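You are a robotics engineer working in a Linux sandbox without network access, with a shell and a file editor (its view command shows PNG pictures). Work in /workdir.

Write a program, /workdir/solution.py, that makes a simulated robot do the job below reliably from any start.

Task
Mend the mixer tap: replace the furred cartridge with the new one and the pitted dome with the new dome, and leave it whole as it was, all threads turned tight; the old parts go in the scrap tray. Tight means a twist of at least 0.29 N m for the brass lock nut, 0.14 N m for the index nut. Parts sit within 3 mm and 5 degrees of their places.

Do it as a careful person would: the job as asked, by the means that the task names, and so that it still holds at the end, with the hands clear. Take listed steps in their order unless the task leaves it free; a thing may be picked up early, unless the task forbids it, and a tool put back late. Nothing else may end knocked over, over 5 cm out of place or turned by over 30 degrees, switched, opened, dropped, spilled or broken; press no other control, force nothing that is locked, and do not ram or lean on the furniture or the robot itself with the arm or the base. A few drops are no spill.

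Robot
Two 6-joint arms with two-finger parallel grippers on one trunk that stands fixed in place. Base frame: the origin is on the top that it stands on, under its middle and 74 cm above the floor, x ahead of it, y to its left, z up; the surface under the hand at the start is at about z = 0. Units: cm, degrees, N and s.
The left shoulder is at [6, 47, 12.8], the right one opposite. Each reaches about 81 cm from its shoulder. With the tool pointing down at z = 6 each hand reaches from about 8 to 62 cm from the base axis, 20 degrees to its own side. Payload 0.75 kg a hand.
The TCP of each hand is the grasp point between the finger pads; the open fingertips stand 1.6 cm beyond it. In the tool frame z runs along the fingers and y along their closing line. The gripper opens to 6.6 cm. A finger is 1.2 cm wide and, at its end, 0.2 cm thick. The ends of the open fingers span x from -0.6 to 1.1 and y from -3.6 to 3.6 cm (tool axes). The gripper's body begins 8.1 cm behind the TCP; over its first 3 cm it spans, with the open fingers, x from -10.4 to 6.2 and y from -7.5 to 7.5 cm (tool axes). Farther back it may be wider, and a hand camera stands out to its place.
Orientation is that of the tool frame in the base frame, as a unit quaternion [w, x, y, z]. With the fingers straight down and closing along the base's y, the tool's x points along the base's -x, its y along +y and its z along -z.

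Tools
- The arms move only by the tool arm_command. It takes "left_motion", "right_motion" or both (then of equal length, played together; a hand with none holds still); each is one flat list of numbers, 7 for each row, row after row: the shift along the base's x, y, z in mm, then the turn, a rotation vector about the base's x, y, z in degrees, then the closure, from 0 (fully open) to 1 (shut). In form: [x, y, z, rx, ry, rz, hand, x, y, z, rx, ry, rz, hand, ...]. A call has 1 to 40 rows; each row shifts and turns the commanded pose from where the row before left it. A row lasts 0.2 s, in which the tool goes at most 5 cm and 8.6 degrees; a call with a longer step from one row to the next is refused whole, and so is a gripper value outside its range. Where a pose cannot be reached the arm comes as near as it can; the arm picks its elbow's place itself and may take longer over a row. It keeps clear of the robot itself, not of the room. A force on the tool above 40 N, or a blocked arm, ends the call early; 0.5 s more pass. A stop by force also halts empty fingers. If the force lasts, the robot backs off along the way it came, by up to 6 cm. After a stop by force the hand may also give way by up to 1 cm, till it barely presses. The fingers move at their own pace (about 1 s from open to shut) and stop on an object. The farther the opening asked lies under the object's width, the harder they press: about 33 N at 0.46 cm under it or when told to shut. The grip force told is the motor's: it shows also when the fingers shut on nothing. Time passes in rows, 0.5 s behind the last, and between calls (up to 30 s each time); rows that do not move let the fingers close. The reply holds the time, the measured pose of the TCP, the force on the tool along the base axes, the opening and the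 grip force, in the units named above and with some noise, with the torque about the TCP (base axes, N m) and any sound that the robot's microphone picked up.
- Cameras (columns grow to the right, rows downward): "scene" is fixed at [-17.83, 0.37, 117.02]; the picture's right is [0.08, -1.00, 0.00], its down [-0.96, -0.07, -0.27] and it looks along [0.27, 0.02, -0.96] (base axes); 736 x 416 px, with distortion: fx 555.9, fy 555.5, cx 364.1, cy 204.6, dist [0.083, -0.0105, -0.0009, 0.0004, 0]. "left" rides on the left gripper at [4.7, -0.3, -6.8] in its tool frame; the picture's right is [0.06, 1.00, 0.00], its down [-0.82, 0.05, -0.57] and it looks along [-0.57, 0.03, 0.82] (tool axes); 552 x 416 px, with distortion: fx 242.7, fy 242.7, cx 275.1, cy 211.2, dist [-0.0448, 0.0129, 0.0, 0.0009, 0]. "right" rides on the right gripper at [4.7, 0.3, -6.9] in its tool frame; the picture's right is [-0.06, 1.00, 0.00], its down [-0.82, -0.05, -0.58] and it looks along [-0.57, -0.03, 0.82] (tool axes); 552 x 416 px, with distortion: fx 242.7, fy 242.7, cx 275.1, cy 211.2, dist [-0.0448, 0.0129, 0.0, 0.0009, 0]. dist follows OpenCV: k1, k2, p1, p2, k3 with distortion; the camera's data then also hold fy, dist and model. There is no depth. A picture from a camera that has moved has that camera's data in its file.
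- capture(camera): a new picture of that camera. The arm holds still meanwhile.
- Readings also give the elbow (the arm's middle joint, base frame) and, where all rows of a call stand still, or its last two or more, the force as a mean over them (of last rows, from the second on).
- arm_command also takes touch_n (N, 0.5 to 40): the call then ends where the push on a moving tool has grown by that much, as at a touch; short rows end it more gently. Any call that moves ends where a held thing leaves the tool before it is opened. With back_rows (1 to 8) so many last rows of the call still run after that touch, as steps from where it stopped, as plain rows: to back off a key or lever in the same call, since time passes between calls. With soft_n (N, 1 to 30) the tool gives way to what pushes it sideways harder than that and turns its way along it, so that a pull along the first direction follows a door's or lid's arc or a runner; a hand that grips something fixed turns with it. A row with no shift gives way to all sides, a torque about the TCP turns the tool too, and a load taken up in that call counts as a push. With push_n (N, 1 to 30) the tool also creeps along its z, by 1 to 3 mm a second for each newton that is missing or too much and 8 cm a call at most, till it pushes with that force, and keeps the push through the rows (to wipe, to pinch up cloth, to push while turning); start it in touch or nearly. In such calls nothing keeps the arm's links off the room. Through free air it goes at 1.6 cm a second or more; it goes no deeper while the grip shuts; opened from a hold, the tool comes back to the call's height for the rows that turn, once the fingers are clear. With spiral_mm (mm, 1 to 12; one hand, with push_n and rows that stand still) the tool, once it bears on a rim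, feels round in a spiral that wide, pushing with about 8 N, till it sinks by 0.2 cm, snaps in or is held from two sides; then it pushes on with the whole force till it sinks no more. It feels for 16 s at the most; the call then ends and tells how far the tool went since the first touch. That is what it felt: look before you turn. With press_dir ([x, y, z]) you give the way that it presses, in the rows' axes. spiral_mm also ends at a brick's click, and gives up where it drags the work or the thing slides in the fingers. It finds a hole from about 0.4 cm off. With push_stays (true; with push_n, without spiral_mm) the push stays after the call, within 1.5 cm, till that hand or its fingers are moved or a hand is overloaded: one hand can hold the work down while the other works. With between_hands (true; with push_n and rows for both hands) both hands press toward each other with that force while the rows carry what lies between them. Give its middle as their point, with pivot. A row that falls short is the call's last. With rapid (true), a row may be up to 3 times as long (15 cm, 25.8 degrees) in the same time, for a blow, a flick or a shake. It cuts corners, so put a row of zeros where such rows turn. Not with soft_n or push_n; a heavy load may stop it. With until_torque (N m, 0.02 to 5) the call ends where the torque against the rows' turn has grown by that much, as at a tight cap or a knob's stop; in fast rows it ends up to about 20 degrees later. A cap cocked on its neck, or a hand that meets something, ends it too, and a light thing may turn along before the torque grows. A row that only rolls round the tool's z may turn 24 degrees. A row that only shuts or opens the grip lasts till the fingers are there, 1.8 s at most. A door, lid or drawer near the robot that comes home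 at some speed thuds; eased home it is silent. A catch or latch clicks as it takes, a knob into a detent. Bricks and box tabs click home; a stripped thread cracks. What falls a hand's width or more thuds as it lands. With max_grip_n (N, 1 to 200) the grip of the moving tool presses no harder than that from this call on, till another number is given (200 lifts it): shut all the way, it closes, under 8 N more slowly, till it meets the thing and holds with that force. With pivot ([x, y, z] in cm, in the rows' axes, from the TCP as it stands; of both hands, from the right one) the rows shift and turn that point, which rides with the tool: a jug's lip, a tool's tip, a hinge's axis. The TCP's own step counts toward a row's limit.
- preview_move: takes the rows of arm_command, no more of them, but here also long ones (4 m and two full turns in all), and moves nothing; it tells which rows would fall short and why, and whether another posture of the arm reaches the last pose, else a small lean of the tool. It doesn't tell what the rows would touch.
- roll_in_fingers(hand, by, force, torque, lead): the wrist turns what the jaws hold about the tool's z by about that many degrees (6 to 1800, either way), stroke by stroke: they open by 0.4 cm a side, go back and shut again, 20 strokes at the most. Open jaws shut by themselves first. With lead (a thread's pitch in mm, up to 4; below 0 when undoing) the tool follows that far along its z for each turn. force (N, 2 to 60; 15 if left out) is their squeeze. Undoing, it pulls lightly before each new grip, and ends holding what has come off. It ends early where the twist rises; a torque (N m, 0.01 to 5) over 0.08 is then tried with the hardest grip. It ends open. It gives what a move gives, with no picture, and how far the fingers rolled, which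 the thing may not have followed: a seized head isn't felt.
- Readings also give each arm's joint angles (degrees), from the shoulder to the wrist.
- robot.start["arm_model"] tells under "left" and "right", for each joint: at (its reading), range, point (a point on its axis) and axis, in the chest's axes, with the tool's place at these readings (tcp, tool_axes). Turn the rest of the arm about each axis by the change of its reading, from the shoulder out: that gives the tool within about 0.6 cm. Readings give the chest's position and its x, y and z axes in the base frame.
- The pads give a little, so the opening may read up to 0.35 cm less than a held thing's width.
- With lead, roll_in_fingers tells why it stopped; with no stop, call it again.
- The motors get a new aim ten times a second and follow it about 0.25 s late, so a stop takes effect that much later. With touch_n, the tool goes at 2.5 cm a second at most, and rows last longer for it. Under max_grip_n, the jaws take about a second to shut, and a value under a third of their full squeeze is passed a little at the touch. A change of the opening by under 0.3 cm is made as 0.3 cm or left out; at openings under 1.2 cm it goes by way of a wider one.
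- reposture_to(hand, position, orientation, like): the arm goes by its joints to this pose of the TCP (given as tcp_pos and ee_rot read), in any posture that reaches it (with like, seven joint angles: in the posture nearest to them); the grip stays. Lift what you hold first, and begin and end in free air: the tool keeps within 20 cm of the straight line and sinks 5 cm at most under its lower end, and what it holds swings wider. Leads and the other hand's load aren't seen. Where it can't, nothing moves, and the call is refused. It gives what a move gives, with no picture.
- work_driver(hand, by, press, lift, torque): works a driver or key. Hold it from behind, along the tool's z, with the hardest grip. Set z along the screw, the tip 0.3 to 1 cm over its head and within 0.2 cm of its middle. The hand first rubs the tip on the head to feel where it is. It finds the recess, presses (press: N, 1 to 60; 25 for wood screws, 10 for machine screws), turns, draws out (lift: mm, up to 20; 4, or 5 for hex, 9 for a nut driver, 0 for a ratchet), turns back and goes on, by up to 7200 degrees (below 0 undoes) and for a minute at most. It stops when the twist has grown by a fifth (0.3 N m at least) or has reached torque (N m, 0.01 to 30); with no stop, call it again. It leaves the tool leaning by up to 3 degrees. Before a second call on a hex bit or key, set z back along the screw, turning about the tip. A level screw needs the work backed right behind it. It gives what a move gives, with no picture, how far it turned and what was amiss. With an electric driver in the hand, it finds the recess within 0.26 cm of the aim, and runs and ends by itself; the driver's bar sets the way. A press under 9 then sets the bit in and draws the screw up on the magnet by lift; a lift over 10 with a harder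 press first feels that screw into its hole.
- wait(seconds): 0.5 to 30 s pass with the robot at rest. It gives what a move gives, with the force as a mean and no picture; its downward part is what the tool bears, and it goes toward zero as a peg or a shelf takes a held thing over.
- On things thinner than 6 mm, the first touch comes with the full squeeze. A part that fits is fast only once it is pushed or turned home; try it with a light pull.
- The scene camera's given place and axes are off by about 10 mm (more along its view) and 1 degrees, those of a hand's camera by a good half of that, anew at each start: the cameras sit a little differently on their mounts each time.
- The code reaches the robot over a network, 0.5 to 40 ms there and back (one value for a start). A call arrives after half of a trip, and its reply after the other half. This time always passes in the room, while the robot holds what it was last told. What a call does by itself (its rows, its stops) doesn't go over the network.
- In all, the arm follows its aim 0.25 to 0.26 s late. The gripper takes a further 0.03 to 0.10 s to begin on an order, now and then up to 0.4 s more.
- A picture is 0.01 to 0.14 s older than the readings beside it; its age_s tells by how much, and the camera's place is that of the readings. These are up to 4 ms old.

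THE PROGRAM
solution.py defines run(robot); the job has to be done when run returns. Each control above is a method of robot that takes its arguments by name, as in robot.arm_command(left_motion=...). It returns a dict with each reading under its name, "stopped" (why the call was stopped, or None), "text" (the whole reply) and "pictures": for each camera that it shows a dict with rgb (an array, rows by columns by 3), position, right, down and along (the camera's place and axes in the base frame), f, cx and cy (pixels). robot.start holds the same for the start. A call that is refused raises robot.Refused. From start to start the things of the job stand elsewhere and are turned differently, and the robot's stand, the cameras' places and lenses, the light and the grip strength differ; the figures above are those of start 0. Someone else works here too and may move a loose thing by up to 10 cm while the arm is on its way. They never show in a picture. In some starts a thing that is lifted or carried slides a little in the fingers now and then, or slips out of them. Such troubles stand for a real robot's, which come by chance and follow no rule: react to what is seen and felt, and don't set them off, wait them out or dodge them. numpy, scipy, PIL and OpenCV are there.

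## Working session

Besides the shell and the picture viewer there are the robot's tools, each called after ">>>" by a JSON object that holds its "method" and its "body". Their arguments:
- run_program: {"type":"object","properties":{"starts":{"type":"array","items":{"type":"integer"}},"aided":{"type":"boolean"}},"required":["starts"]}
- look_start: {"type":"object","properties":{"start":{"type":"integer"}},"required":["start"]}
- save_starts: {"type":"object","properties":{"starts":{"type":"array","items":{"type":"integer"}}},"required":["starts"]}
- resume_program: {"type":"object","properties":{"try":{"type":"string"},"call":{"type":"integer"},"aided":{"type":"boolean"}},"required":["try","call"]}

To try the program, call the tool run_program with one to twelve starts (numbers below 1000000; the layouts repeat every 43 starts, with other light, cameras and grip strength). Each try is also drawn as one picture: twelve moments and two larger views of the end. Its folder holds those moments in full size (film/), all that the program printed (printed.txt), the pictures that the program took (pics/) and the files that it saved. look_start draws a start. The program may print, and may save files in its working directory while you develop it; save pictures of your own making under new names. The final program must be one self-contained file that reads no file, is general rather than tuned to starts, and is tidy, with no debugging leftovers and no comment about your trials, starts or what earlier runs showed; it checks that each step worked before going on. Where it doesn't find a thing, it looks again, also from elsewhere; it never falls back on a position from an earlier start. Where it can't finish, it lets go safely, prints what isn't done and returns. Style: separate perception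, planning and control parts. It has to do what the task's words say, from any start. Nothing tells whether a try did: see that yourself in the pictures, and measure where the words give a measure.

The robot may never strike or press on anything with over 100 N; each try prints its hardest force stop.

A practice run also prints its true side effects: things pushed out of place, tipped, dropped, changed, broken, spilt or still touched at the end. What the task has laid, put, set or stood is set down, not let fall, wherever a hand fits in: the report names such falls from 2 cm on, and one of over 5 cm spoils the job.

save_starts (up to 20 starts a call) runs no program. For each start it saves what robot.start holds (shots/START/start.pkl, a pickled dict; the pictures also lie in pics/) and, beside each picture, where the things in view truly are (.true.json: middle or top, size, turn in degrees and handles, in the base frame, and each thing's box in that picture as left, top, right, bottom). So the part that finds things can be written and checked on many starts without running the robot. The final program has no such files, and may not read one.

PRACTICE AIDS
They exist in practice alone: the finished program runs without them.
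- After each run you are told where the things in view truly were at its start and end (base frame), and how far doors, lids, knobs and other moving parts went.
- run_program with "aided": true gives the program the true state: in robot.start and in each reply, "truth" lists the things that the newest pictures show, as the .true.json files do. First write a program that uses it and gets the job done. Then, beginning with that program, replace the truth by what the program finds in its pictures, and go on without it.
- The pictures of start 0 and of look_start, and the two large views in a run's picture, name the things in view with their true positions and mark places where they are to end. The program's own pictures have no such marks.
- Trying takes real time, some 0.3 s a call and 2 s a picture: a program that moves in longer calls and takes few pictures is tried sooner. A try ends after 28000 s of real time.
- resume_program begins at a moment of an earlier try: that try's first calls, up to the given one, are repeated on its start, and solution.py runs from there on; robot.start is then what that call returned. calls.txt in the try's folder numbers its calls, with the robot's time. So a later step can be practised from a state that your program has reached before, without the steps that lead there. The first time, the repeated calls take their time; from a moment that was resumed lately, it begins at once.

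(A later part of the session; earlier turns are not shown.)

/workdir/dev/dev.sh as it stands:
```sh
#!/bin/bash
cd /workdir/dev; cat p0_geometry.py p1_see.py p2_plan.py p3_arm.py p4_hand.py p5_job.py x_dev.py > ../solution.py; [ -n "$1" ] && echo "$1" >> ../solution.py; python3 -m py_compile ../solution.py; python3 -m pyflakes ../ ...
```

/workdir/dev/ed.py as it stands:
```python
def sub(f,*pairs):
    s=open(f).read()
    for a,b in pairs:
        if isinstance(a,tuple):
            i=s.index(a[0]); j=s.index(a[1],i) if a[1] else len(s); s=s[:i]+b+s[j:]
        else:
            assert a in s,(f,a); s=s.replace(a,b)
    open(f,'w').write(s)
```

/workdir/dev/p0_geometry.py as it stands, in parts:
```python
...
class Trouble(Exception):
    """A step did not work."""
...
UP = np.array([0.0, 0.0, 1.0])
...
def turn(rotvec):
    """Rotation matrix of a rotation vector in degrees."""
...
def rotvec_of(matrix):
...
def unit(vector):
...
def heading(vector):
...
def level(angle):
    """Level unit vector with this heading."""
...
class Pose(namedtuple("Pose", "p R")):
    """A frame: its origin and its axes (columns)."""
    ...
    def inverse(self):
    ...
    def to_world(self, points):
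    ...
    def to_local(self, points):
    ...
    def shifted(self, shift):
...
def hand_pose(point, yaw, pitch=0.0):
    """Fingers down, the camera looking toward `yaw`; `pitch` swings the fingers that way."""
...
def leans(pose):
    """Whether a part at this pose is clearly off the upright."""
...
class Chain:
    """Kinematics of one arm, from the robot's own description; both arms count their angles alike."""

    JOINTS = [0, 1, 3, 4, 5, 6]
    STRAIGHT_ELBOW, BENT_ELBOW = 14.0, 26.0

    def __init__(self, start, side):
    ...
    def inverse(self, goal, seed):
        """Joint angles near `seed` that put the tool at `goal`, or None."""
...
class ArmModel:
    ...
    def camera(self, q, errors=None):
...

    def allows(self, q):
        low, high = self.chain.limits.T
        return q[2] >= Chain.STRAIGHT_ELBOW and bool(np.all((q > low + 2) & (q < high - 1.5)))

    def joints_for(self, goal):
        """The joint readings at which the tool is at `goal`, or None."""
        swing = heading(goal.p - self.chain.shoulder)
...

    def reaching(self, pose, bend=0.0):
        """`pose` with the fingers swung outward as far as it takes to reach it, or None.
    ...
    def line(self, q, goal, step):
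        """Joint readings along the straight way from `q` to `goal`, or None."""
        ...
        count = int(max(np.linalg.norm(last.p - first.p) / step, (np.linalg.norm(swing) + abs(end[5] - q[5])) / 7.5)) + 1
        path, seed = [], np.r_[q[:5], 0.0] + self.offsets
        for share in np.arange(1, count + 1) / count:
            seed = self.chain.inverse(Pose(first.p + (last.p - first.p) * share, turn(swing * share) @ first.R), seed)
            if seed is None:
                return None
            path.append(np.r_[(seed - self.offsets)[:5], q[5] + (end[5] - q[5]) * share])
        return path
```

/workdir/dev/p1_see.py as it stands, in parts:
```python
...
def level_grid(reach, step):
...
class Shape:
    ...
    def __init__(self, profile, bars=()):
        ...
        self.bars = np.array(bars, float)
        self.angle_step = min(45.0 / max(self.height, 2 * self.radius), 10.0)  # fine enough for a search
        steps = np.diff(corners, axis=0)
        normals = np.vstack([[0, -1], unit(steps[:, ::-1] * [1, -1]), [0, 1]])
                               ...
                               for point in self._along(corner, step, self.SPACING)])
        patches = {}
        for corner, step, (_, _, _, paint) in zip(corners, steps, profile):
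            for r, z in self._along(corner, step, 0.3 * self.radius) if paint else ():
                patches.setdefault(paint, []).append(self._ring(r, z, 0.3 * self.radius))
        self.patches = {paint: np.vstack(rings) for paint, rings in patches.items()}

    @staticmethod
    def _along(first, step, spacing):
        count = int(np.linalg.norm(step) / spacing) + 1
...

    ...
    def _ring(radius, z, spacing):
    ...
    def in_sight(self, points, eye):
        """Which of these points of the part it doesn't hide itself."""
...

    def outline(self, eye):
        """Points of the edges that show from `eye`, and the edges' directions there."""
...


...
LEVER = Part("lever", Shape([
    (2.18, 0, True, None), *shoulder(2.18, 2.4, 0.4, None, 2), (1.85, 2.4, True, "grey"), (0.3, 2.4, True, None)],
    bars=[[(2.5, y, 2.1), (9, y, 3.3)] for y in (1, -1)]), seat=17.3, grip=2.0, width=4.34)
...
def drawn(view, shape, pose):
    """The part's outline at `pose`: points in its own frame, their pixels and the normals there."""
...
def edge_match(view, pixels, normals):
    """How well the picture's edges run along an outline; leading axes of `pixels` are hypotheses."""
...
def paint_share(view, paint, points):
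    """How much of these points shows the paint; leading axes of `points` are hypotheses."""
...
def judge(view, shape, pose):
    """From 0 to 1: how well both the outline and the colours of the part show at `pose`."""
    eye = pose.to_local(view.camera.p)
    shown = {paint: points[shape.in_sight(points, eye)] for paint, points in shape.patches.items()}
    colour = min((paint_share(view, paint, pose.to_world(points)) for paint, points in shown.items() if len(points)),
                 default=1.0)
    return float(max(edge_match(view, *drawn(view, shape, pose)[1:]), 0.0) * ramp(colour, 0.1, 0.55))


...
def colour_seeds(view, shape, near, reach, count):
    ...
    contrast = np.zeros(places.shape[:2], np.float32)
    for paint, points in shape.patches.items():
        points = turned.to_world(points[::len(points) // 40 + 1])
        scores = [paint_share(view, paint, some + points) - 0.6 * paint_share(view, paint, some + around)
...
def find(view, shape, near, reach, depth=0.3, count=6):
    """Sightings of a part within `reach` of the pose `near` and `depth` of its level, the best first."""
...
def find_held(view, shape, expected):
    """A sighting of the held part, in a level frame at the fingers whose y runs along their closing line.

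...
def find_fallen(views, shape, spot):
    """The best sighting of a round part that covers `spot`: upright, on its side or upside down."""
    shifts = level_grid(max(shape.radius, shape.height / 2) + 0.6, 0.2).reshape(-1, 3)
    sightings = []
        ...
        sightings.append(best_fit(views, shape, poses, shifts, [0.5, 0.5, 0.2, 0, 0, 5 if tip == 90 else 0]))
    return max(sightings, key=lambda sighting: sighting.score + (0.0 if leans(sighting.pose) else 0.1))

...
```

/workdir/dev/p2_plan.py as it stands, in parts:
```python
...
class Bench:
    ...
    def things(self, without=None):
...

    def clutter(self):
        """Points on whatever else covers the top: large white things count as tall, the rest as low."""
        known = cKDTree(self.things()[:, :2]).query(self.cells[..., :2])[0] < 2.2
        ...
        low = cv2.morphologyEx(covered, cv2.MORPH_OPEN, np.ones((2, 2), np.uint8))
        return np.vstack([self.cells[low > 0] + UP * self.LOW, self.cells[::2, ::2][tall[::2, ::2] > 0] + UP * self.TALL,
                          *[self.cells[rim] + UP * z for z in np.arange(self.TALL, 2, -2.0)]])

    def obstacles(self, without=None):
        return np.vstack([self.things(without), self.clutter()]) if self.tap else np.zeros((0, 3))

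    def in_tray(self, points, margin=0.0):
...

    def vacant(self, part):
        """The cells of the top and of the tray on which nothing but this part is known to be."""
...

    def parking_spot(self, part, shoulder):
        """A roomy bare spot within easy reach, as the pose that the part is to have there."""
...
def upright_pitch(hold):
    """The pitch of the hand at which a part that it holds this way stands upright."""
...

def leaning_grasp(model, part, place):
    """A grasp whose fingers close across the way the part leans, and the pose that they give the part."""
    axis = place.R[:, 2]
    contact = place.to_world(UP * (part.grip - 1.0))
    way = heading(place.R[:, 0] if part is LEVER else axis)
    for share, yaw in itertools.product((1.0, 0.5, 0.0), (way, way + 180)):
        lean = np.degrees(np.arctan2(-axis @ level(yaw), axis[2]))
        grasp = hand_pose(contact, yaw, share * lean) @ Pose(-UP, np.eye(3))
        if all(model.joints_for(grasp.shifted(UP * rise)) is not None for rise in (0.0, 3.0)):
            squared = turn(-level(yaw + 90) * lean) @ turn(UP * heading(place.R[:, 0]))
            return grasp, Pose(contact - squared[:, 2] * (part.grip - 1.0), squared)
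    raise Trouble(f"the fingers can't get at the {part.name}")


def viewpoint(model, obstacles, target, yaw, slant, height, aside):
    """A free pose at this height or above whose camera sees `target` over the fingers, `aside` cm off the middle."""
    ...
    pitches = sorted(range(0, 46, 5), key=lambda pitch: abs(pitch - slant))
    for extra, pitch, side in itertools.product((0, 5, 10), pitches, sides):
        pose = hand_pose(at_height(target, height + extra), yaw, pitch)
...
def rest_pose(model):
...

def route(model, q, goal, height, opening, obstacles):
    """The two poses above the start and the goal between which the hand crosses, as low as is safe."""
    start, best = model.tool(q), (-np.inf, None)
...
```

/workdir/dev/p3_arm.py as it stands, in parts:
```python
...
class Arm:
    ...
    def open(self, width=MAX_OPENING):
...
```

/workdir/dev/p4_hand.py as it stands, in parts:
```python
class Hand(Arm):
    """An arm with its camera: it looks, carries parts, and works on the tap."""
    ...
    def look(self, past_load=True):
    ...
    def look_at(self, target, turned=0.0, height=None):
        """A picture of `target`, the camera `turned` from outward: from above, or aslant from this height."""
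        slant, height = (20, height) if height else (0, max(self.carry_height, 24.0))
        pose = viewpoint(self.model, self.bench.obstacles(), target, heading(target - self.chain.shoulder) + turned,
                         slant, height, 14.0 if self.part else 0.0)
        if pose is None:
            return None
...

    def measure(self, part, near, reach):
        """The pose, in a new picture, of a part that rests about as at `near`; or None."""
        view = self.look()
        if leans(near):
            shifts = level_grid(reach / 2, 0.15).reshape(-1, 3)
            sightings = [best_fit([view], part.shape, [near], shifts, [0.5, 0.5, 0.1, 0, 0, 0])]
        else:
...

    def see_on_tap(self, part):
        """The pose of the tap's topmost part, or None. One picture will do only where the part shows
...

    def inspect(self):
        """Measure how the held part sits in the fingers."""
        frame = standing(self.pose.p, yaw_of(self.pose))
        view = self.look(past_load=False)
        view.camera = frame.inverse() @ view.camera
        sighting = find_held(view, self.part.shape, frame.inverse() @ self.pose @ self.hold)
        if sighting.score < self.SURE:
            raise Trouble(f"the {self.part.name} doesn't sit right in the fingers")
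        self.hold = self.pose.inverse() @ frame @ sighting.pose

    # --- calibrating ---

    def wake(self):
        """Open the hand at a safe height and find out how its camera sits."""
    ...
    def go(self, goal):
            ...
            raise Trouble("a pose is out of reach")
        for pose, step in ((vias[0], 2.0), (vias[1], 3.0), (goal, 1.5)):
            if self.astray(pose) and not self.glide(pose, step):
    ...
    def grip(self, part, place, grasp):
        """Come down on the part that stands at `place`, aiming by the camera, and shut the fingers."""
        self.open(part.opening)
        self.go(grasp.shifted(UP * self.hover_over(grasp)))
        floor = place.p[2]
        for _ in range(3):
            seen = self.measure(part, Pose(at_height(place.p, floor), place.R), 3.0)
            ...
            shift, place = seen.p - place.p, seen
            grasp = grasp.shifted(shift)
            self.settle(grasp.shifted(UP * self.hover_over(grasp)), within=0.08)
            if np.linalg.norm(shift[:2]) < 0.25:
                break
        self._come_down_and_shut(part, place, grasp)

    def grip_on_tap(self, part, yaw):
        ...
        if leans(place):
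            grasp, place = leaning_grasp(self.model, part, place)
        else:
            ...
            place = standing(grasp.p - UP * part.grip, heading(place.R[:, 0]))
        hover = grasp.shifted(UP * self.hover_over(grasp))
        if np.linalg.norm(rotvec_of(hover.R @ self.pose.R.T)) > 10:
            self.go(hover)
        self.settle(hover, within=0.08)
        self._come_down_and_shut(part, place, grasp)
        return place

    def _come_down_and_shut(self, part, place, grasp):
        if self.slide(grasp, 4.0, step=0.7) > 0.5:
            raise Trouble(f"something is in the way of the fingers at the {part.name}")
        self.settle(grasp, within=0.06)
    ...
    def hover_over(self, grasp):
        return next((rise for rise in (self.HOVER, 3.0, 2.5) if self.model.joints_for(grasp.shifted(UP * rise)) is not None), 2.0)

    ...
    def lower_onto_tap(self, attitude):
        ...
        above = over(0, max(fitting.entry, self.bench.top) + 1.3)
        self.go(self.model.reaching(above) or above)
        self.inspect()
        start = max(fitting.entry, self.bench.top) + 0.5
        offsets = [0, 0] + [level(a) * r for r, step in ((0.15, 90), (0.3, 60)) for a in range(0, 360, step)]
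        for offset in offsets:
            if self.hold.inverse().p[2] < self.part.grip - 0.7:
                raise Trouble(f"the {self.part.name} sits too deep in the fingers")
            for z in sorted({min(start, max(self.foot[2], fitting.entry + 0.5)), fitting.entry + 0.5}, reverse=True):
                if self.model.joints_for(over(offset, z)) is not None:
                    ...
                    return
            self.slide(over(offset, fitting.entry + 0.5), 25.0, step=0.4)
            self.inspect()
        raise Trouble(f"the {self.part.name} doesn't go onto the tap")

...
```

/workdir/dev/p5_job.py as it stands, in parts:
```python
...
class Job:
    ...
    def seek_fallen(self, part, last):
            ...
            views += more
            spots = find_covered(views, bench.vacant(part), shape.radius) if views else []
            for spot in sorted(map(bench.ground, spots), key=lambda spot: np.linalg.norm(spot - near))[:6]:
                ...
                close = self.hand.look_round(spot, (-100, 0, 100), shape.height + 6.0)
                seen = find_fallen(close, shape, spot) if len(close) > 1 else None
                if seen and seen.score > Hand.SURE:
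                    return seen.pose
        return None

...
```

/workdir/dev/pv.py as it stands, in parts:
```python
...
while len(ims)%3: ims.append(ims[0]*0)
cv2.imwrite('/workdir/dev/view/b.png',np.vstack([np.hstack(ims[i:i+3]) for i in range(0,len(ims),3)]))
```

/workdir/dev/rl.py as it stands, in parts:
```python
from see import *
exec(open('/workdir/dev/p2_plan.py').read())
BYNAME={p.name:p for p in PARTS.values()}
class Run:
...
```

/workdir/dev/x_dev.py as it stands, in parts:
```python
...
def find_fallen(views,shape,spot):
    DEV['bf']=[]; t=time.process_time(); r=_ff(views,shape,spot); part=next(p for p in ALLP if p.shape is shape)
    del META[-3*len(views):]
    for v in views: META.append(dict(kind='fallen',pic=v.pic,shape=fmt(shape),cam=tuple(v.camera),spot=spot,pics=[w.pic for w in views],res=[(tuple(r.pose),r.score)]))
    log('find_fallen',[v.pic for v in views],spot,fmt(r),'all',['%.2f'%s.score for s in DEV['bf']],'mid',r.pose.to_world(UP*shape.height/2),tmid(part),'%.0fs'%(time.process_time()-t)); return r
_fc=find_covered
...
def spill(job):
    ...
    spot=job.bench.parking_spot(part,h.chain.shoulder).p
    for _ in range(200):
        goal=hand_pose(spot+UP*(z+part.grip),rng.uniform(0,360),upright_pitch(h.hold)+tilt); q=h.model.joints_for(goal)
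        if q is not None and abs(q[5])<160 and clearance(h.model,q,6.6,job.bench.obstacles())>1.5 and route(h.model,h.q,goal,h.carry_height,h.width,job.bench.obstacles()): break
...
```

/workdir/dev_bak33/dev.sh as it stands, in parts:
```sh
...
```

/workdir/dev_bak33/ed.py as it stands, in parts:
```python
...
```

```bash
cd /workdir/dev && cat > pz.py <<'EOF'
# pz.py run:pic,pic ... : zoomed pictures with the fitted outlines (last fit of each picture)
from rl import *
import sys
ims=[]
for a in sys.argv[1:]:
    r,ns=a.split(':'); R=Run(r)
    for n in map(int,ns.split(',')):
        ms=[m for m in R.meta if m['pic']==n and m['kind']!='view' and m['res'] and m['shape'] in BYNAME]
        if not ms: continue
        m=ms[-1]; v=R.view(n,m['cam']); p=Pose(*m['res'][0][0]); sh=BYNAME[m['shape']].shape
        im=overlay(v,sh,p,300)[...,::-1].copy()
        cv2.putText(im,'%s %d %s %.2f e%.2f'%(r[3:],n,m['kind'],judge(v,sh,p),edge_match(v,*drawn(v,sh,p)[1:])),(3,12),0,0.42,(0,255,255),1); ims.append(im)
while len(ims)%5: ims.append(ims[0]*0)
cv2.imwrite('/workdir/dev/view/b.png',np.vstack([np.hstack(ims[i:i+5]) for i in range(0,len(ims),5)]))
EOF
python3 pz.py 039_start2:26,27,28,29 039_start3:30,31,32,37,38,39,40 039_start9:36,37,38 039_start0:95,96,97 039_start14:49,50,51
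```

```text
(no output)
```

View /workdir/dev/view/b.png

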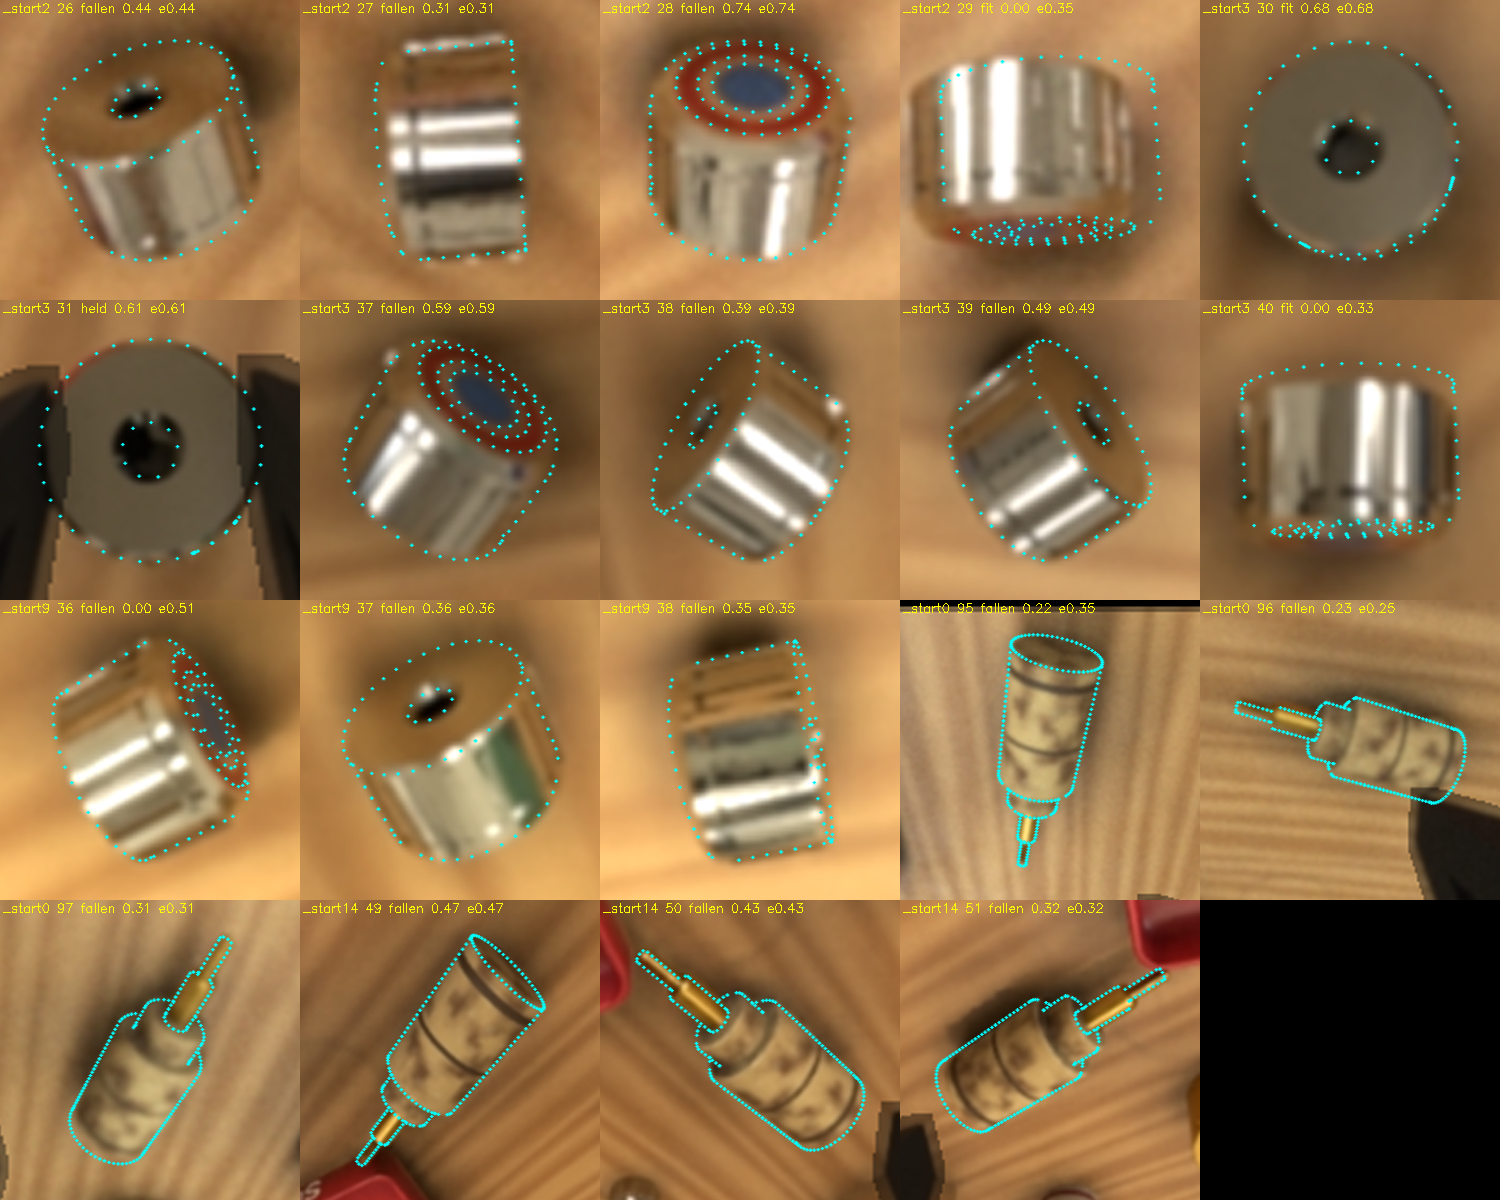

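```bash
cd /workdir/runs && grep -l "out of reach" 03[3-8]_*/log.txt; cd ../dev && cat > e41.py <<'EOF'
from ed import sub
sub('p0_geometry.py',
('    STRAIGHT_ELBOW, BENT_ELBOW = 14.0, 26.0\n','    STRAIGHT_ELBOW, BENT_ELBOW, STRAIGHT_WRIST = 14.0, 26.0, 12.0\n'),
(('    def allows(','    def joints_for('),'''    def allows(self, q):
        low, high = self.chain.limits.T
        bent = q[2] >= Chain.STRAIGHT_ELBOW and q[4] >= Chain.STRAIGHT_WRIST
        return bent and bool(np.all((q > low + 2) & (q < high - 1.5)))

'''),
(('        path, seed = [], np.r_[q[:5], 0.0] + self.offsets',None),'''        path, seed = [], np.r_[q[:5], 0.0] + self.offsets
        for share in np.arange(1, count + 1) / count:
            seed = self.chain.inverse(Pose(first.p + (last.p - first.p) * share, turn(swing * share) @ first.R), seed)
            if seed is None:
                return None
            path.append(np.r_[(seed - self.offsets)[:5], q[5] + (end[5] - q[5]) * share])
        low, high = self.chain.limits.T
        smooth = np.abs(np.diff([q, *path, end], axis=0)).max() < 30
        return path if smooth and np.all((low < path) & (path < high)) else None
'''))

sub('p1_see.py',
(('        patches = {}\n','    @staticmethod\n    def _along'),'''        patches = {}
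        for corner, step, normal, (_, _, _, paint) in zip(corners, steps, normals[1:], profile):
            for r, z in self._along(corner, step, 0.3 * self.radius) if paint else ():
                ring = self._ring(r, z, 0.3 * self.radius)
                patches.setdefault(paint, []).append(np.c_[ring, unit(ring * [1, 1, 0]) * normal[0] + UP * normal[1]])
        self.patches = {paint: np.hsplit(np.vstack(rings), 2) for paint, rings in patches.items()}

'''),
('''    def outline(self, eye):''','''    def painted(self, eye):
        """For each paint that faces `eye`, the points that show it."""
        shown = {paint: points[self.in_sight(points, eye) & ((unit(eye - points) * normals).sum(1) > 0.4)]
                 for paint, (points, normals) in self.patches.items()}
        return {paint: points for paint, points in shown.items() if len(points)}

    def outline(self, eye):'''),
(('    eye = pose.to_local(view.camera.p)\n    shown =','    return float(max(edge_match'),'''    painted = shape.painted(pose.to_local(view.camera.p))
    colour = min((paint_share(view, paint, pose.to_world(points)) for paint, points in painted.items()), default=1.0)
'''),
('for paint, points in shape.patches.items():\n        points = turned','for paint, (points, _) in shape.patches.items():\n        points = turned'),
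('''    """The best sighting of a round part that covers `spot`: upright, on its side or upside down."""''',
'''    """The pose of a round part that covers `spot`, upright, on its side or upside down; or None."""'''),
('''    shifts = level_grid(max(shape.radius, shape.height / 2) + 0.6, 0.2).reshape(-1, 3)''','''    shifts = level_grid(shape.size / 2 + 0.6, 0.2).reshape(-1, 3)'''),
('''    return max(sightings, key=lambda sighting: sighting.score + (0.0 if leans(sighting.pose) else 0.1))''',
'''    best = max(sightings, key=lambda sighting: sighting.score + (0.0 if leans(sighting.pose) else 0.1))
    return best.pose if best.score > 0.52 / np.sqrt(shape.size) else None  # a short outline may match by chance'''),
('''        self.angle_step = min(45.0 / max(self.height, 2 * self.radius), 10.0)  # fine enough for a search
''','''        self.size = max(self.height, 2 * self.radius)
        self.angle_step = min(45.0 / self.size, 10.0)  # fine enough for a search
'''),
)

sub('p2_plan.py',
('''    def clutter(self):
        """Points on whatever else covers the top: large white things count as tall, the rest as low."""''',
'''    def clutter(self, wary=False):
        """Points on whatever else covers the top: large white things count as tall, the rest as low unless `wary`."""'''),
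('''        return np.vstack([self.cells[low > 0] + UP * self.LOW, self.cells[::2, ::2][tall[::2, ::2] > 0] + UP * self.TALL,
                          *[self.cells[rim] + UP * z for z in np.arange(self.TALL, 2, -2.0)]])''',
'''        return np.vstack([*[self.cells[low > 0] + UP * z for z in np.arange(self.LOW, 19 if wary else 4, 3.0)],
                          *[self.cells[rim] + UP * z for z in np.arange(self.TALL, 2, -2.0)],
                          self.cells[::2, ::2][tall[::2, ::2] > 0] + UP * self.TALL])'''),
('''    def obstacles(self, without=None):
        return np.vstack([self.things(without), self.clutter()])''','''    def obstacles(self, without=None, wary=False):
        return np.vstack([self.things(without), self.clutter(wary)])'''),
(('    def vacant(','    def parking_spot('),'''    def vacant(self, part, shoulder):
        """The cells of the top and of the tray, within reach, on which nothing but this part is known to be."""
        cells = self.cells[self.bare | self.in_tray(self.cells)]
        room = cKDTree(self.obstacles(part)[:, :2]).query(cells[:, :2])[0]
        return cells[(room > 1.2) & (np.linalg.norm((cells - shoulder)[:, :2], axis=1) < 60)]

'''),
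(('def leaning_grasp(','def viewpoint('),'''def leaning_grasp(model, part, place):
    """A grasp of a leaning part whose fingers close square to its axis, along a line as level as can be."""
    contact = place.to_world(UP * (part.grip - 1.0))
    angles = range(55, 126, 5) if part is LEVER else range(0, 180, 5)
    across = min((place.R @ level(angle) for angle in angles), key=lambda line: abs(line[2]))
    for share, closing in itertools.product((1.0, 0.5, 0.0), (across, -across)):
        down = -share * place.R[:, 2] - (1 - share) * UP
        down = unit(down - closing * (down @ closing))
        grasp = Pose(contact - down, np.c_[np.cross(closing, down), closing, down])
        if all(model.joints_for(grasp.shifted(UP * rise)) is not None for rise in (0.0, 3.0)):
            return grasp
    raise Trouble(f"the fingers can't get at the {part.name}")


'''),
('itertools.product((0, 5, 10), pitches, sides)','itertools.product((0, 5, 10, 15), pitches, sides)'),
('''def route(model, q, goal, height, opening, obstacles):
    """The two poses above the start and the goal between which the hand crosses, as low as is safe."""''',
'''def crossing(model, q, goal, height, opening, obstacles):
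    """The two poses above the start and the goal between which the hand crosses, as low as is safe; or None."""'''),
)
open('p2_plan.py','a').write('''

def route(model, q, goal, *conditions):
    """The poses to pass on the way to `goal`: straight across, or else by way of the rest pose; or None."""
    vias = crossing(model, q, goal, *conditions)
    if vias:
        return vias
    first = crossing(model, q, rest_pose(model), *conditions)
    second = first and crossing(model, model.joints_for(first[1]), goal, *conditions)
    return second and first + second
''')

sub('p4_hand.py',
(('        slant, height = (20, height)','        if pose is None:'),'''        close = height is not None
        pose = viewpoint(self.model, self.bench.obstacles(wary=close), target, heading(target - self.chain.shoulder) + turned,
                         20 if close else 0, height or max(self.carry_height, 24.0), 14.0 if self.part else 0.0)
'''),
(('    def measure(','    def see_on_tap('),'''    def measure(self, part, near, reach):
        """The pose of a part that stands on the level of `near`, in a new picture; or None."""
        sightings = find(self.look(), part.shape, near, reach, count=3)
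        return sightings[0].pose if sightings and sightings[0].score > self.SURE else None

'''),
(('    def inspect(','    # --- calibrating'),'''    def inspect(self):
        """Measure how the held part sits in the fingers; returns whether it shows there."""
        closing = self.pose.R[:, 1]
        ahead = unit(np.cross(closing, UP))
        frame = Pose(self.pose.p, np.c_[ahead, closing, np.cross(ahead, closing)])
        view = self.look(past_load=False)
        view.camera = frame.inverse() @ view.camera
        sighting = find_held(view, self.part.shape, frame.inverse() @ self.pose @ self.hold)
        if sighting.score > self.SURE:
            self.hold = self.pose.inverse() @ frame @ sighting.pose
        return sighting.score > self.SURE

'''),
('''        for pose, step in ((vias[0], 2.0), (vias[1], 3.0), (goal, 1.5)):''','''        for pose, step in ((vias[0], 2.0), *((via, 3.0) for via in vias[1:]), (goal, 1.5)):'''),
('''        """Come down on the part that stands at `place`, aiming by the camera, and shut the fingers."""''',
'''        """Come down on the part at `place`, aiming by the camera if it stands, and shut the fingers."""'''),
('''        floor = place.p[2]
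        for _ in range(3):''','''        floor = place.p[2]
        for _ in range(0 if leans(place) else 3):'''),
('''                break
        self._come_down_and_shut(part, place, grasp)''','''                break
        self._come_down_and_shut(part, place, grasp)'''),
('''            grasp = grasp.shifted(shift)
            self.settle(grasp.shifted(UP * self.hover_over(grasp)), within=0.08)
            if np.linalg.norm(shift[:2]) < 0.25:
                break
''','''            grasp = grasp.shifted(shift)
            if np.linalg.norm(shift[:2]) < 0.25:
                break
            self.settle(self.hover_over(grasp), within=0.08)
'''),
('self.go(grasp.shifted(UP * self.hover_over(grasp)))','self.go(self.hover_over(grasp))'),
('grasp, place = leaning_grasp(self.model, part, place)','grasp = leaning_grasp(self.model, part, place)'),
('''        hover = grasp.shifted(UP * self.hover_over(grasp))
        if np.linalg.norm(rotvec_of(hover.R @ self.pose.R.T)) > 10:
            self.go(hover)
        self.settle(hover, within=0.08)
''','''        if np.linalg.norm(rotvec_of(grasp.R @ self.pose.R.T)) > 10:
            self.go(self.hover_over(grasp))
'''),
('''    def _come_down_and_shut(self, part, place, grasp):
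''','''    def _come_down_and_shut(self, part, place, grasp):
        self.settle(self.hover_over(grasp), within=0.08)
'''),
('''        return next((rise for rise in (self.HOVER, 3.0, 2.5) if self.model.joints_for(grasp.shifted(UP * rise)) is not None), 2.0)''',
'''        poses = [grasp.shifted(UP * rise) for rise in (self.HOVER, 3.0, 2.5, 2.0)]
        return next((pose for pose in poses if self.model.joints_for(pose) is not None), poses[-1])'''),
('''        self.go(self.model.reaching(above) or above)
        self.inspect()
''','''        self.go(self.model.reaching(above) or above)
'''),
('''            if self.hold.inverse().p[2] < self.part.grip - 0.7:
                raise Trouble(f"the {self.part.name} sits too deep in the fingers")
''','''            if not self.inspect() or self.hold.inverse().p[2] < self.part.grip - 0.7:
                raise Trouble(f"the {self.part.name} doesn't sit right in the fingers")
'''),
('''25.0, step=0.4)
            self.inspect()
''','''25.0, step=0.4)
'''),
)
sub('p5_job.py',
('bench.vacant(part), shape.radius','bench.vacant(part, self.hand.chain.shoulder), shape.radius'),
('''                seen = find_fallen(close, shape, spot) if len(close) > 1 else None
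                if seen and seen.score > Hand.SURE:
                    return seen.pose
''','''                place = find_fallen(close, shape, spot) if len(close) > 1 else None
                if place:
                    return place
'''))
sub('x_dev.py',
("""    DEV['bf']=[]; t=time.process_time(); r=_ff(views,shape,spot);""","""    DEV['bf']=[]; t=time.process_time(); out=_ff(views,shape,spot); r=next((s for s in DEV['bf'] if s.pose is out),max(DEV['bf'],key=lambda s:s.score));"""),
("'%.0fs'%(time.process_time()-t)); return r","'%.0fs'%(time.process_time()-t),'OK' if out else 'NO'); return out"),
("for _ in range(200):\n        goal=hand_pose(spot+UP*(z+part.grip),rng.uniform(0,360),upright_pitch(h.hold)+tilt)","for k in range(400):\n        goal=hand_pose(spot+UP*(z+part.grip+k//100),rng.uniform(0,360),upright_pitch(h.hold)+tilt-k//100*6)"),
)
EOF
python3 e41.py && ./dev.sh 'FALL={"index nut":(65,3),"lock nut":(65,3),"pitted dome":(65,3),"furred cartridge":(50,2),"new cartridge":(50,2),"new dome":(65,3)}' && python3 - <<'EOF'
import sys; sys.path.insert(0,'/workdir/dev')
from rl import *
# scores of recorded normal sightings, before and after
import collections
D=collections.defaultdict(list)
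for tag in ['036_start24','036_start31','036_start35','039_start14']:
    R=Run(tag)
    for m in R.meta:
        if m['kind'] in('find','held','ontap') and m['res'] and m['shape'] in BYNAME and m['pic'] in R.vm:
            v=R.view(m['pic'],m['cam'])
            for k,(p,s) in enumerate(m['res'][:3]): D[m['shape'],m['kind'],s>0.28].append((s,judge(v,BYNAME[m['shape']].shape,Pose(*p))))
for k in sorted(D):
    a=np.array(D[k]); print(k,len(a),'old min/max %.2f %.2f new %.2f %.2f'%(a[:,0].min(),a[:,0].max(),a[:,1].min(),a[:,1].max()))
EOF
```

```text
('furred cartridge', 'find', False) 1 old min/max 0.09 0.09 new 0.09 0.09
('furred cartridge', 'find', True) 13 old min/max 0.44 0.75 new 0.44 0.75
('furred cartridge', 'held', True) 13 old min/max 0.58 0.77 new 0.58 0.77
('furred cartridge', 'ontap', True) 4 old min/max 0.62 0.66 new 0.62 0.66
('index nut', 'find', False) 11 old min/max 0.00 0.24 new 0.00 0.24
('index nut', 'find', True) 137 old min/max 0.30 0.77 new 0.16 0.77
('index nut', 'held', True) 17 old min/max 0.75 0.85 new 0.75 0.85
('index nut', 'ontap', True) 12 old min/max 0.64 0.80 new 0.64 0.80
('lever', 'find', False) 6 old min/max 0.06 0.16 new 0.06 0.16
('lever', 'find', True) 12 old min/max 0.48 0.58 new 0.48 0.58
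('lever', 'held', True) 16 old min/max 0.48 0.68 new 0.48 0.68
('lever', 'ontap', True) 12 old min/max 0.57 0.67 new 0.57 0.67
('lock nut', 'find', False) 19 old min/max 0.00 0.05 new 0.00 0.05
('lock nut', 'find', True) 14 old min/max 0.63 0.76 new 0.63 0.76
('lock nut', 'held', True) 16 old min/max 0.67 0.74 new 0.67 0.74
('lock nut', 'ontap', True) 12 old min/max 0.64 0.77 new 0.64 0.77
('new cartridge', 'find', False) 103 old min/max 0.00 0.27 new 0.00 0.27
('new cartridge', 'find', True) 60 old min/max 0.28 0.76 new 0.26 0.76
('new cartridge', 'held', True) 11 old min/max 0.68 0.81 new 0.68 0.81
('new cartridge', 'ontap', True) 4 old min/max 0.68 0.74 new 0.68 0.74
('new dome', 'find', False) 163 old min/max 0.00 0.28 new 0.00 0.31
('new dome', 'find', True) 87 old min/max 0.28 0.69 new 0.28 0.69
('new dome', 'held', True) 8 old min/max 0.57 0.74 new 0.57 0.74
('new dome', 'ontap', True) 4 old min/max 0.42 0.60 new 0.42 0.60
('pitted dome', 'find', False) 57 old min/max 0.00 0.22 new 0.00 0.23
('pitted dome', 'find', True) 14 old min/max 0.29 0.90 new 0.29 0.92
('pitted dome', 'held', True) 8 old min/max 0.69 0.85 new 0.69 0.85
('pitted dome', 'ontap', True) 4 old min/max 0.64 0.70 new 0.64 0.70
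```

```bash
cd /workdir/dev && python3 - <<'EOF'
from ed import sub
sub('p1_see.py',
(('        shown = {paint: points[self.in_sight(points, eye) & ','    def outline(self, eye)'),'''        painted = {}
        for paint, (points, normals) in self.patches.items():
            shown = self.in_sight(points, eye) & ((unit(eye - points) * normals).sum(1) > 0.4)
            if shown.mean() > 0.2:
                painted[paint] = points[shown]
        return painted

'''),
('in a level frame at the fingers whose y runs along their closing line.','in a frame at the fingers whose x is level and whose y is their closing line.'))
EOF
./dev.sh 'FALL={"index nut":(65,3),"lock nut":(65,3),"pitted dome":(65,3),"furred cartridge":(50,2),"new cartridge":(50,2),"new dome":(65,3)}'
```

```text
(no output)
```

>>> {"method": "run_program", "body": {"starts": [0,2,3,7,9,10,17,21], "aided": true}}

```text
start 0: the program ran to its end; ended at 1163 s after 901 calls; force stops 0; side effects: none; picture: runs/040_start0/film.png
truly, at the start (base frame, cm): new cartridge middle [7.4, -9.0, 5.0], turned -125.0 degrees; new dome middle [33.2, -14.1, 2.2], turned -94.0 degrees; tap lever middle [17.3, -2.0, 19.0], turned -150.0 degrees; index nut middle [19.0, -5.0, 20.5], turned -150.0 degrees; pitted dome middle [19.0, -5.0, 15.1], turned -150.0 degrees; mixer scrap top [26.5, -38.0, 0.4], turned -91.0 degrees; tap leaflet middle [41.9, 30.2, 13.3], turned -86.0 degrees; scrap tray middle [26.5, -38.0, 1.3], turned -91.0 degrees; large float middle [0.0, -29.0, 1.3], turned -79.0 degrees
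truly, at the end (base frame, cm): new cartridge middle [7.4, -9.0, 5.0], turned -125.0 degrees; new dome middle [33.2, -14.1, 2.2], turned -94.0 degrees; tap lever middle [17.3, -2.0, 19.0], turned -150.0 degrees; index nut middle [16.8, -21.7, 1.2], turned -100.0 degrees; pitted dome middle [19.0, -5.0, 15.1], turned -150.0 degrees; mixer scrap top [26.5, -38.0, 0.4], turned -91.0 degrees; tap leaflet middle [41.9, 30.2, 13.3], turned -86.0 degrees; scrap tray middle [26.5, -38.0, 1.3], turned -91.0 degrees; easing oil cap middle [61.0, -63.0, 15.2], turned -103.0 degrees; tap grease lid middle [59.0, -50.0, 4.2], turned -86.0 degrees; tap grease tub middle [59.0, -50.0, 2.4], turned -86.0 degrees
Test drop; trying again.
The index nut is not to be seen; trying again.
The index nut is not to be seen; trying again.
The index nut is not to be seen; trying again.
Stopped: the index nut is not to be seen. Not done: taking off the index nut, taking off the lever, scrapping the pitted dome, taking off the lock nut, scrapping the furred cartridge, fitting the new cartridge, tightening the lock nut, fitting the new dome, fitting the lever, tightening the index nut, checking the scrap tray.

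start 2: the program ran to its end; ended at 1496 s after 1103 calls; force stops 0; side effects: none; picture: runs/040_start2/film.png
truly, at the start (base frame, cm): new cartridge middle [11.9, 0.1, 5.0], turned -48.0 degrees; new dome middle [20.5, -13.2, 2.2], turned -108.0 degrees; tap lever middle [22.3, 3.0, 19.0], turned -150.0 degrees; index nut middle [24.0, 0.0, 20.5], turned -150.0 degrees; pitted dome middle [24.0, 0.0, 15.1], turned -150.0 degrees; mixer scrap top [32.3, -31.6, 0.4], turned -84.0 degrees; tap leaflet middle [42.8, 39.8, 13.3], turned -92.0 degrees; scrap tray middle [32.3, -31.6, 1.3], turned -84.0 degrees; large float middle [5.0, -24.0, 1.3], turned -79.0 degrees
truly, at the end (base frame, cm): new cartridge middle [11.9, 0.1, 5.0], turned -48.0 degrees; new dome middle [21.0, -13.0, 2.2], turned -106.0 degrees; brass lock nut middle [24.0, 0.0, 14.6], turned -150.0 degrees; tap lever middle [51.8, -32.9, 1.7], turned 107.0 degrees; index nut middle [34.8, -15.8, 0.8], turned -22.0 degrees; furred cartridge middle [24.0, 0.0, 15.6], turned -150.0 degrees; pitted dome middle [16.5, -17.4, 2.7], turned 56.0 degrees; mixer scrap top [32.7, -31.5, 0.4], turned -85.0 degrees; tap leaflet middle [42.8, 39.8, 13.3], turned -92.0 degrees; scrap tray middle [32.7, -31.5, 1.3], turned -85.0 degrees; easing oil cap middle [66.0, -58.0, 15.2], turned -103.0 degrees
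Test drop; trying again.
Test drop; trying again.
The pitted dome is not where it was; trying again.
The pitted dome is not where it was; trying again.
The pitted dome is not where it was; trying again.
Stopped: the pitted dome is not where it was. Not done: scrapping the pitted dome, taking off the lock nut, scrapping the furred cartridge, fitting the new cartridge, tightening the lock nut, fitting the new dome, fitting the lever, tightening the index nut, checking the scrap tray.

start 3: the program ran to its end; ended at 1065 s after 843 calls; force stops 0; side effects: none; picture: runs/040_start3/film.png
truly, at the start (base frame, cm): new cartridge middle [9.5, -6.8, 5.0], turned 159.0 degrees; new dome middle [29.1, -22.3, 2.2], turned -59.0 degrees; tap lever middle [17.3, -2.0, 19.0], turned -150.0 degrees; index nut middle [19.0, -5.0, 20.5], turned -150.0 degrees; pitted dome middle [19.0, -5.0, 15.1], turned -150.0 degrees; mixer scrap top [26.9, -38.0, 0.4], turned -81.0 degrees; scrap tray middle [26.9, -38.0, 1.3], turned -81.0 degrees; tap leaflet middle [45.7, 16.8, 13.3], turned -91.0 degrees; large float middle [0.0, -29.0, 1.3], turned -79.0 degrees
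truly, at the end (base frame, cm): new cartridge middle [9.5, -6.8, 5.0], turned 159.0 degrees; new dome middle [29.1, -22.3, 2.2], turned -59.0 degrees; tap lever middle [17.3, -2.0, 19.0], turned -150.0 degrees; index nut middle [16.2, -23.8, 1.2], turned -95.0 degrees; pitted dome middle [19.0, -5.0, 15.1], turned -150.0 degrees; mixer scrap top [26.9, -38.0, 0.4], turned -81.0 degrees; scrap tray middle [26.9, -38.0, 1.3], turned -81.0 degrees; easing oil cap middle [61.0, -63.0, 15.2], turned -103.0 degrees; tap grease lid middle [59.0, -50.0, 4.2], turned -86.0 degrees; tap leaflet middle [45.7, 16.8, 13.3], turned -91.0 degrees; tap grease tub middle [59.0, -50.0, 2.4], turned -86.0 degrees
Test drop; trying again.
The index nut is not to be seen; trying again.
The index nut is not to be seen; trying again.
The index nut is not to be seen; trying again.
Stopped: the index nut is not to be seen. Not done: taking off the index nut, taking off the lever, scrapping the pitted dome, taking off the lock nut, scrapping the furred cartridge, fitting the new cartridge, tightening the lock nut, fitting the new dome, fitting the lever, tightening the index nut, checking the scrap tray.

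start 7: the program ran to its end; ended at 2087 s after 1576 calls; force stops 1, the hardest at 51 N; side effects: none; picture: runs/040_start7/film.png
truly, at the start (base frame, cm): new cartridge middle [36.4, -11.4, 5.0], turned -41.0 degrees; new dome middle [15.1, -7.0, 2.2], turned 72.0 degrees; tap lever middle [22.3, 3.0, 19.0], turned -150.0 degrees; index nut middle [24.0, 0.0, 20.5], turned -150.0 degrees; pitted dome middle [24.0, 0.0, 15.1], turned -150.0 degrees; mixer scrap top [22.5, -31.9, 0.4], turned -125.0 degrees; scrap tray middle [22.5, -31.9, 1.3], turned -125.0 degrees; large float middle [5.0, -24.0, 1.3], turned -79.0 degrees
truly, at the end (base frame, cm): new cartridge middle [36.4, -11.4, 5.0], turned -41.0 degrees; new dome middle [15.1, -7.0, 2.2], turned 72.0 degrees; brass lock nut middle [15.2, -18.0, 1.7], turned 40.0 degrees; tap lever middle [53.0, -53.1, 1.2], turned -99.0 degrees; index nut middle [38.4, -23.6, 0.8], turned -134.0 degrees; furred cartridge middle [8.1, -12.2, 1.8], turned -85.0 degrees; pitted dome middle [22.7, -34.9, 2.6], turned -128.0 degrees; mixer scrap top [22.2, -31.8, 0.4], turned -123.0 degrees; scrap tray middle [22.2, -31.8, 1.3], turned -123.0 degrees; easing oil cap middle [66.0, -58.0, 15.2], turned -103.0 degrees
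Test drop; trying again.
The part left the fingers; trying again.
The fingers don't hold the lever; trying again.
Test drop; trying again.
Test drop; trying again.
Test drop; trying again.
The furred cartridge is not to be seen; trying again.
The furred cartridge is not where it was; trying again.
The furred cartridge is not where it was; trying again.
Stopped: the furred cartridge is not where it was. Not done: scrapping the furred cartridge, fitting the new cartridge, tightening the lock nut, fitting the new dome, fitting the lever, tightening the index nut, checking the scrap tray.

start 9: the program ran to its end; ended at 1006 s after 790 calls; force stops 0; side effects: none; picture: runs/040_start9/film.png
truly, at the start (base frame, cm): new cartridge middle [31.4, -18.4, 5.0], turned 126.0 degrees; new dome middle [49.3, -12.5, 2.2], turned -105.0 degrees; tap lever middle [32.3, -2.0, 19.0], turned -150.0 degrees; index nut middle [34.0, -5.0, 20.5], turned -150.0 degrees; pitted dome middle [34.0, -5.0, 15.1], turned -150.0 degrees; mixer scrap top [37.2, -37.9, 0.4], turned -97.0 degrees; scrap tray middle [37.2, -37.9, 1.3], turned -97.0 degrees; large float middle [15.0, -29.0, 1.3], turned -79.0 degrees
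truly, at the end (base frame, cm): new cartridge middle [31.4, -18.4, 5.0], turned 126.0 degrees; new dome middle [49.3, -12.5, 2.2], turned -105.0 degrees; tap lever middle [32.3, -2.0, 19.0], turned -150.0 degrees; index nut middle [19.0, -7.1, 1.2], turned -82.0 degrees; pitted dome middle [34.0, -5.0, 15.1], turned -150.0 degrees; mixer scrap top [37.2, -37.9, 0.4], turned -97.0 degrees; scrap tray middle [37.2, -37.9, 1.3], turned -97.0 degrees; large float middle [15.0, -29.0, 1.3], turned -79.0 degrees
Test drop; trying again.
The index nut is not to be seen; trying again.
The index nut is not to be seen; trying again.
The index nut is not to be seen; trying again.
Stopped: the index nut is not to be seen. Not done: taking off the index nut, taking off the lever, scrapping the pitted dome, taking off the lock nut, scrapping the furred cartridge, fitting the new cartridge, tightening the lock nut, fitting the new dome, fitting the lever, tightening the index nut, checking the scrap tray.

start 10: the program ran to its end; ended at 994 s after 760 calls; force stops 0; side effects: none; picture: runs/040_start10/film.png
truly, at the start (base frame, cm): new cartridge middle [8.9, 1.1, 5.0], turned -3.0 degrees; new dome middle [41.7, 0.2, 2.2], turned -53.0 degrees; tap lever middle [22.3, 3.0, 19.0], turned -150.0 degrees; index nut middle [24.0, 0.0, 20.5], turned -150.0 degrees; pitted dome middle [24.0, 0.0, 15.1], turned -150.0 degrees; mixer scrap top [32.0, -29.2, 0.4], turned -96.0 degrees; tap leaflet middle [51.2, 36.6, 13.3], turned -93.0 degrees; scrap tray middle [32.0, -29.2, 1.3], turned -96.0 degrees; large float middle [5.0, -24.0, 1.3], turned -79.0 degrees
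truly, at the end (base frame, cm): new cartridge middle [8.9, 1.1, 5.0], turned -3.0 degrees; new dome middle [41.7, 0.2, 2.2], turned -53.0 degrees; tap lever middle [22.3, 3.0, 19.0], turned -150.0 degrees; index nut middle [10.3, -19.5, 1.2], turned -99.0 degrees; pitted dome middle [24.0, 0.0, 15.1], turned -150.0 degrees; mixer scrap top [32.0, -29.2, 0.4], turned -96.0 degrees; tap leaflet middle [51.2, 36.6, 13.3], turned -93.0 degrees; scrap tray middle [32.0, -29.2, 1.3], turned -96.0 degrees; easing oil cap middle [66.0, -58.0, 15.2], turned -103.0 degrees
Test drop; trying again.
The index nut is not to be seen; trying again.
The index nut is not to be seen; trying again.
The index nut is not to be seen; trying again.
Stopped: the index nut is not to be seen. Not done: taking off the index nut, taking off the lever, scrapping the pitted dome, taking off the lock nut, scrapping the furred cartridge, fitting the new cartridge, tightening the lock nut, fitting the new dome, fitting the lever, tightening the index nut, checking the scrap tray.

start 17: the program ran to its end; ended at 959 s after 751 calls; force stops 0; side effects: none; picture: runs/040_start17/film.png
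truly, at the start (base frame, cm): new cartridge middle [9.0, -14.7, 5.0], turned 160.0 degrees; new dome middle [39.2, 4.0, 2.2], turned -30.0 degrees; tap lever middle [22.3, 3.0, 19.0], turned -150.0 degrees; index nut middle [24.0, 0.0, 20.5], turned -150.0 degrees; pitted dome middle [24.0, 0.0, 15.1], turned -150.0 degrees; mixer scrap top [22.6, -31.4, 0.4], turned -107.0 degrees; scrap tray middle [22.6, -31.4, 1.3], turned -107.0 degrees; tap leaflet middle [54.7, 31.4, 13.3], turned -92.0 degrees; large float middle [5.0, -24.0, 1.3], turned -79.0 degrees
truly, at the end (base frame, cm): new cartridge middle [9.0, -14.7, 5.0], turned 160.0 degrees; new dome middle [39.2, 4.0, 2.2], turned -30.0 degrees; tap lever middle [22.3, 3.0, 19.0], turned -150.0 degrees; index nut middle [32.2, -4.4, 1.2], turned 110.0 degrees; pitted dome middle [24.0, 0.0, 15.1], turned -150.0 degrees; mixer scrap top [22.6, -31.4, 0.4], turned -107.0 degrees; tap leaflet middle [54.7, 31.4, 13.3], turned -92.0 degrees; scrap tray middle [22.6, -31.4, 1.3], turned -107.0 degrees; easing oil cap middle [66.0, -58.0, 15.2], turned -103.0 degrees
Test drop; trying again.
The index nut is not to be seen; trying again.
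The index nut is not to be seen; trying again.
The index nut is not to be seen; trying again.
Stopped: the index nut is not to be seen. Not done: taking off the index nut, taking off the lever, scrapping the pitted dome, taking off the lock nut, scrapping the furred cartridge, fitting the new cartridge, tightening the lock nut, fitting the new dome, fitting the lever, tightening the index nut, checking the scrap tray.

start 21: the program ran to its end; ended at 1031 s after 798 calls; force stops 0; side effects: none; picture: runs/040_start21/film.png
truly, at the start (base frame, cm): new cartridge middle [12.1, -9.5, 5.0], turned 47.0 degrees; new dome middle [40.0, -20.4, 2.2], turned 126.0 degrees; tap lever middle [22.3, -2.0, 19.0], turned -150.0 degrees; index nut middle [24.0, -5.0, 20.5], turned -150.0 degrees; pitted dome middle [24.0, -5.0, 15.1], turned -150.0 degrees; mixer scrap top [25.2, -36.2, 0.4], turned -107.0 degrees; scrap tray middle [25.2, -36.2, 1.3], turned -107.0 degrees; tap leaflet middle [52.3, 24.0, 13.3], turned -84.0 degrees; large float middle [5.0, -29.0, 1.3], turned -79.0 degrees
truly, at the end (base frame, cm): new cartridge middle [12.1, -9.5, 5.0], turned 47.0 degrees; new dome middle [40.0, -20.4, 2.2], turned 126.0 degrees; tap lever middle [22.3, -2.0, 19.0], turned -150.0 degrees; index nut middle [32.6, -26.3, 1.2], turned 180.0 degrees; pitted dome middle [24.0, -5.0, 15.1], turned -150.0 degrees; mixer scrap top [25.2, -36.2, 0.4], turned -107.0 degrees; scrap tray middle [25.2, -36.2, 1.3], turned -107.0 degrees; tap leaflet middle [52.3, 24.0, 13.3], turned -84.0 degrees; easing oil cap middle [66.0, -63.0, 15.2], turned -103.0 degrees
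Test drop; trying again.
The index nut is not to be seen; trying again.
The index nut is not to be seen; trying again.
The index nut is not to be seen; trying again.
Stopped: the index nut is not to be seen. Not done: taking off the index nut, taking off the lever, scrapping the pitted dome, taking off the lock nut, scrapping the furred cartridge, fitting the new cartridge, tightening the lock nut, fitting the new dome, fitting the lever, tightening the index nut, checking the scrap tray.
```

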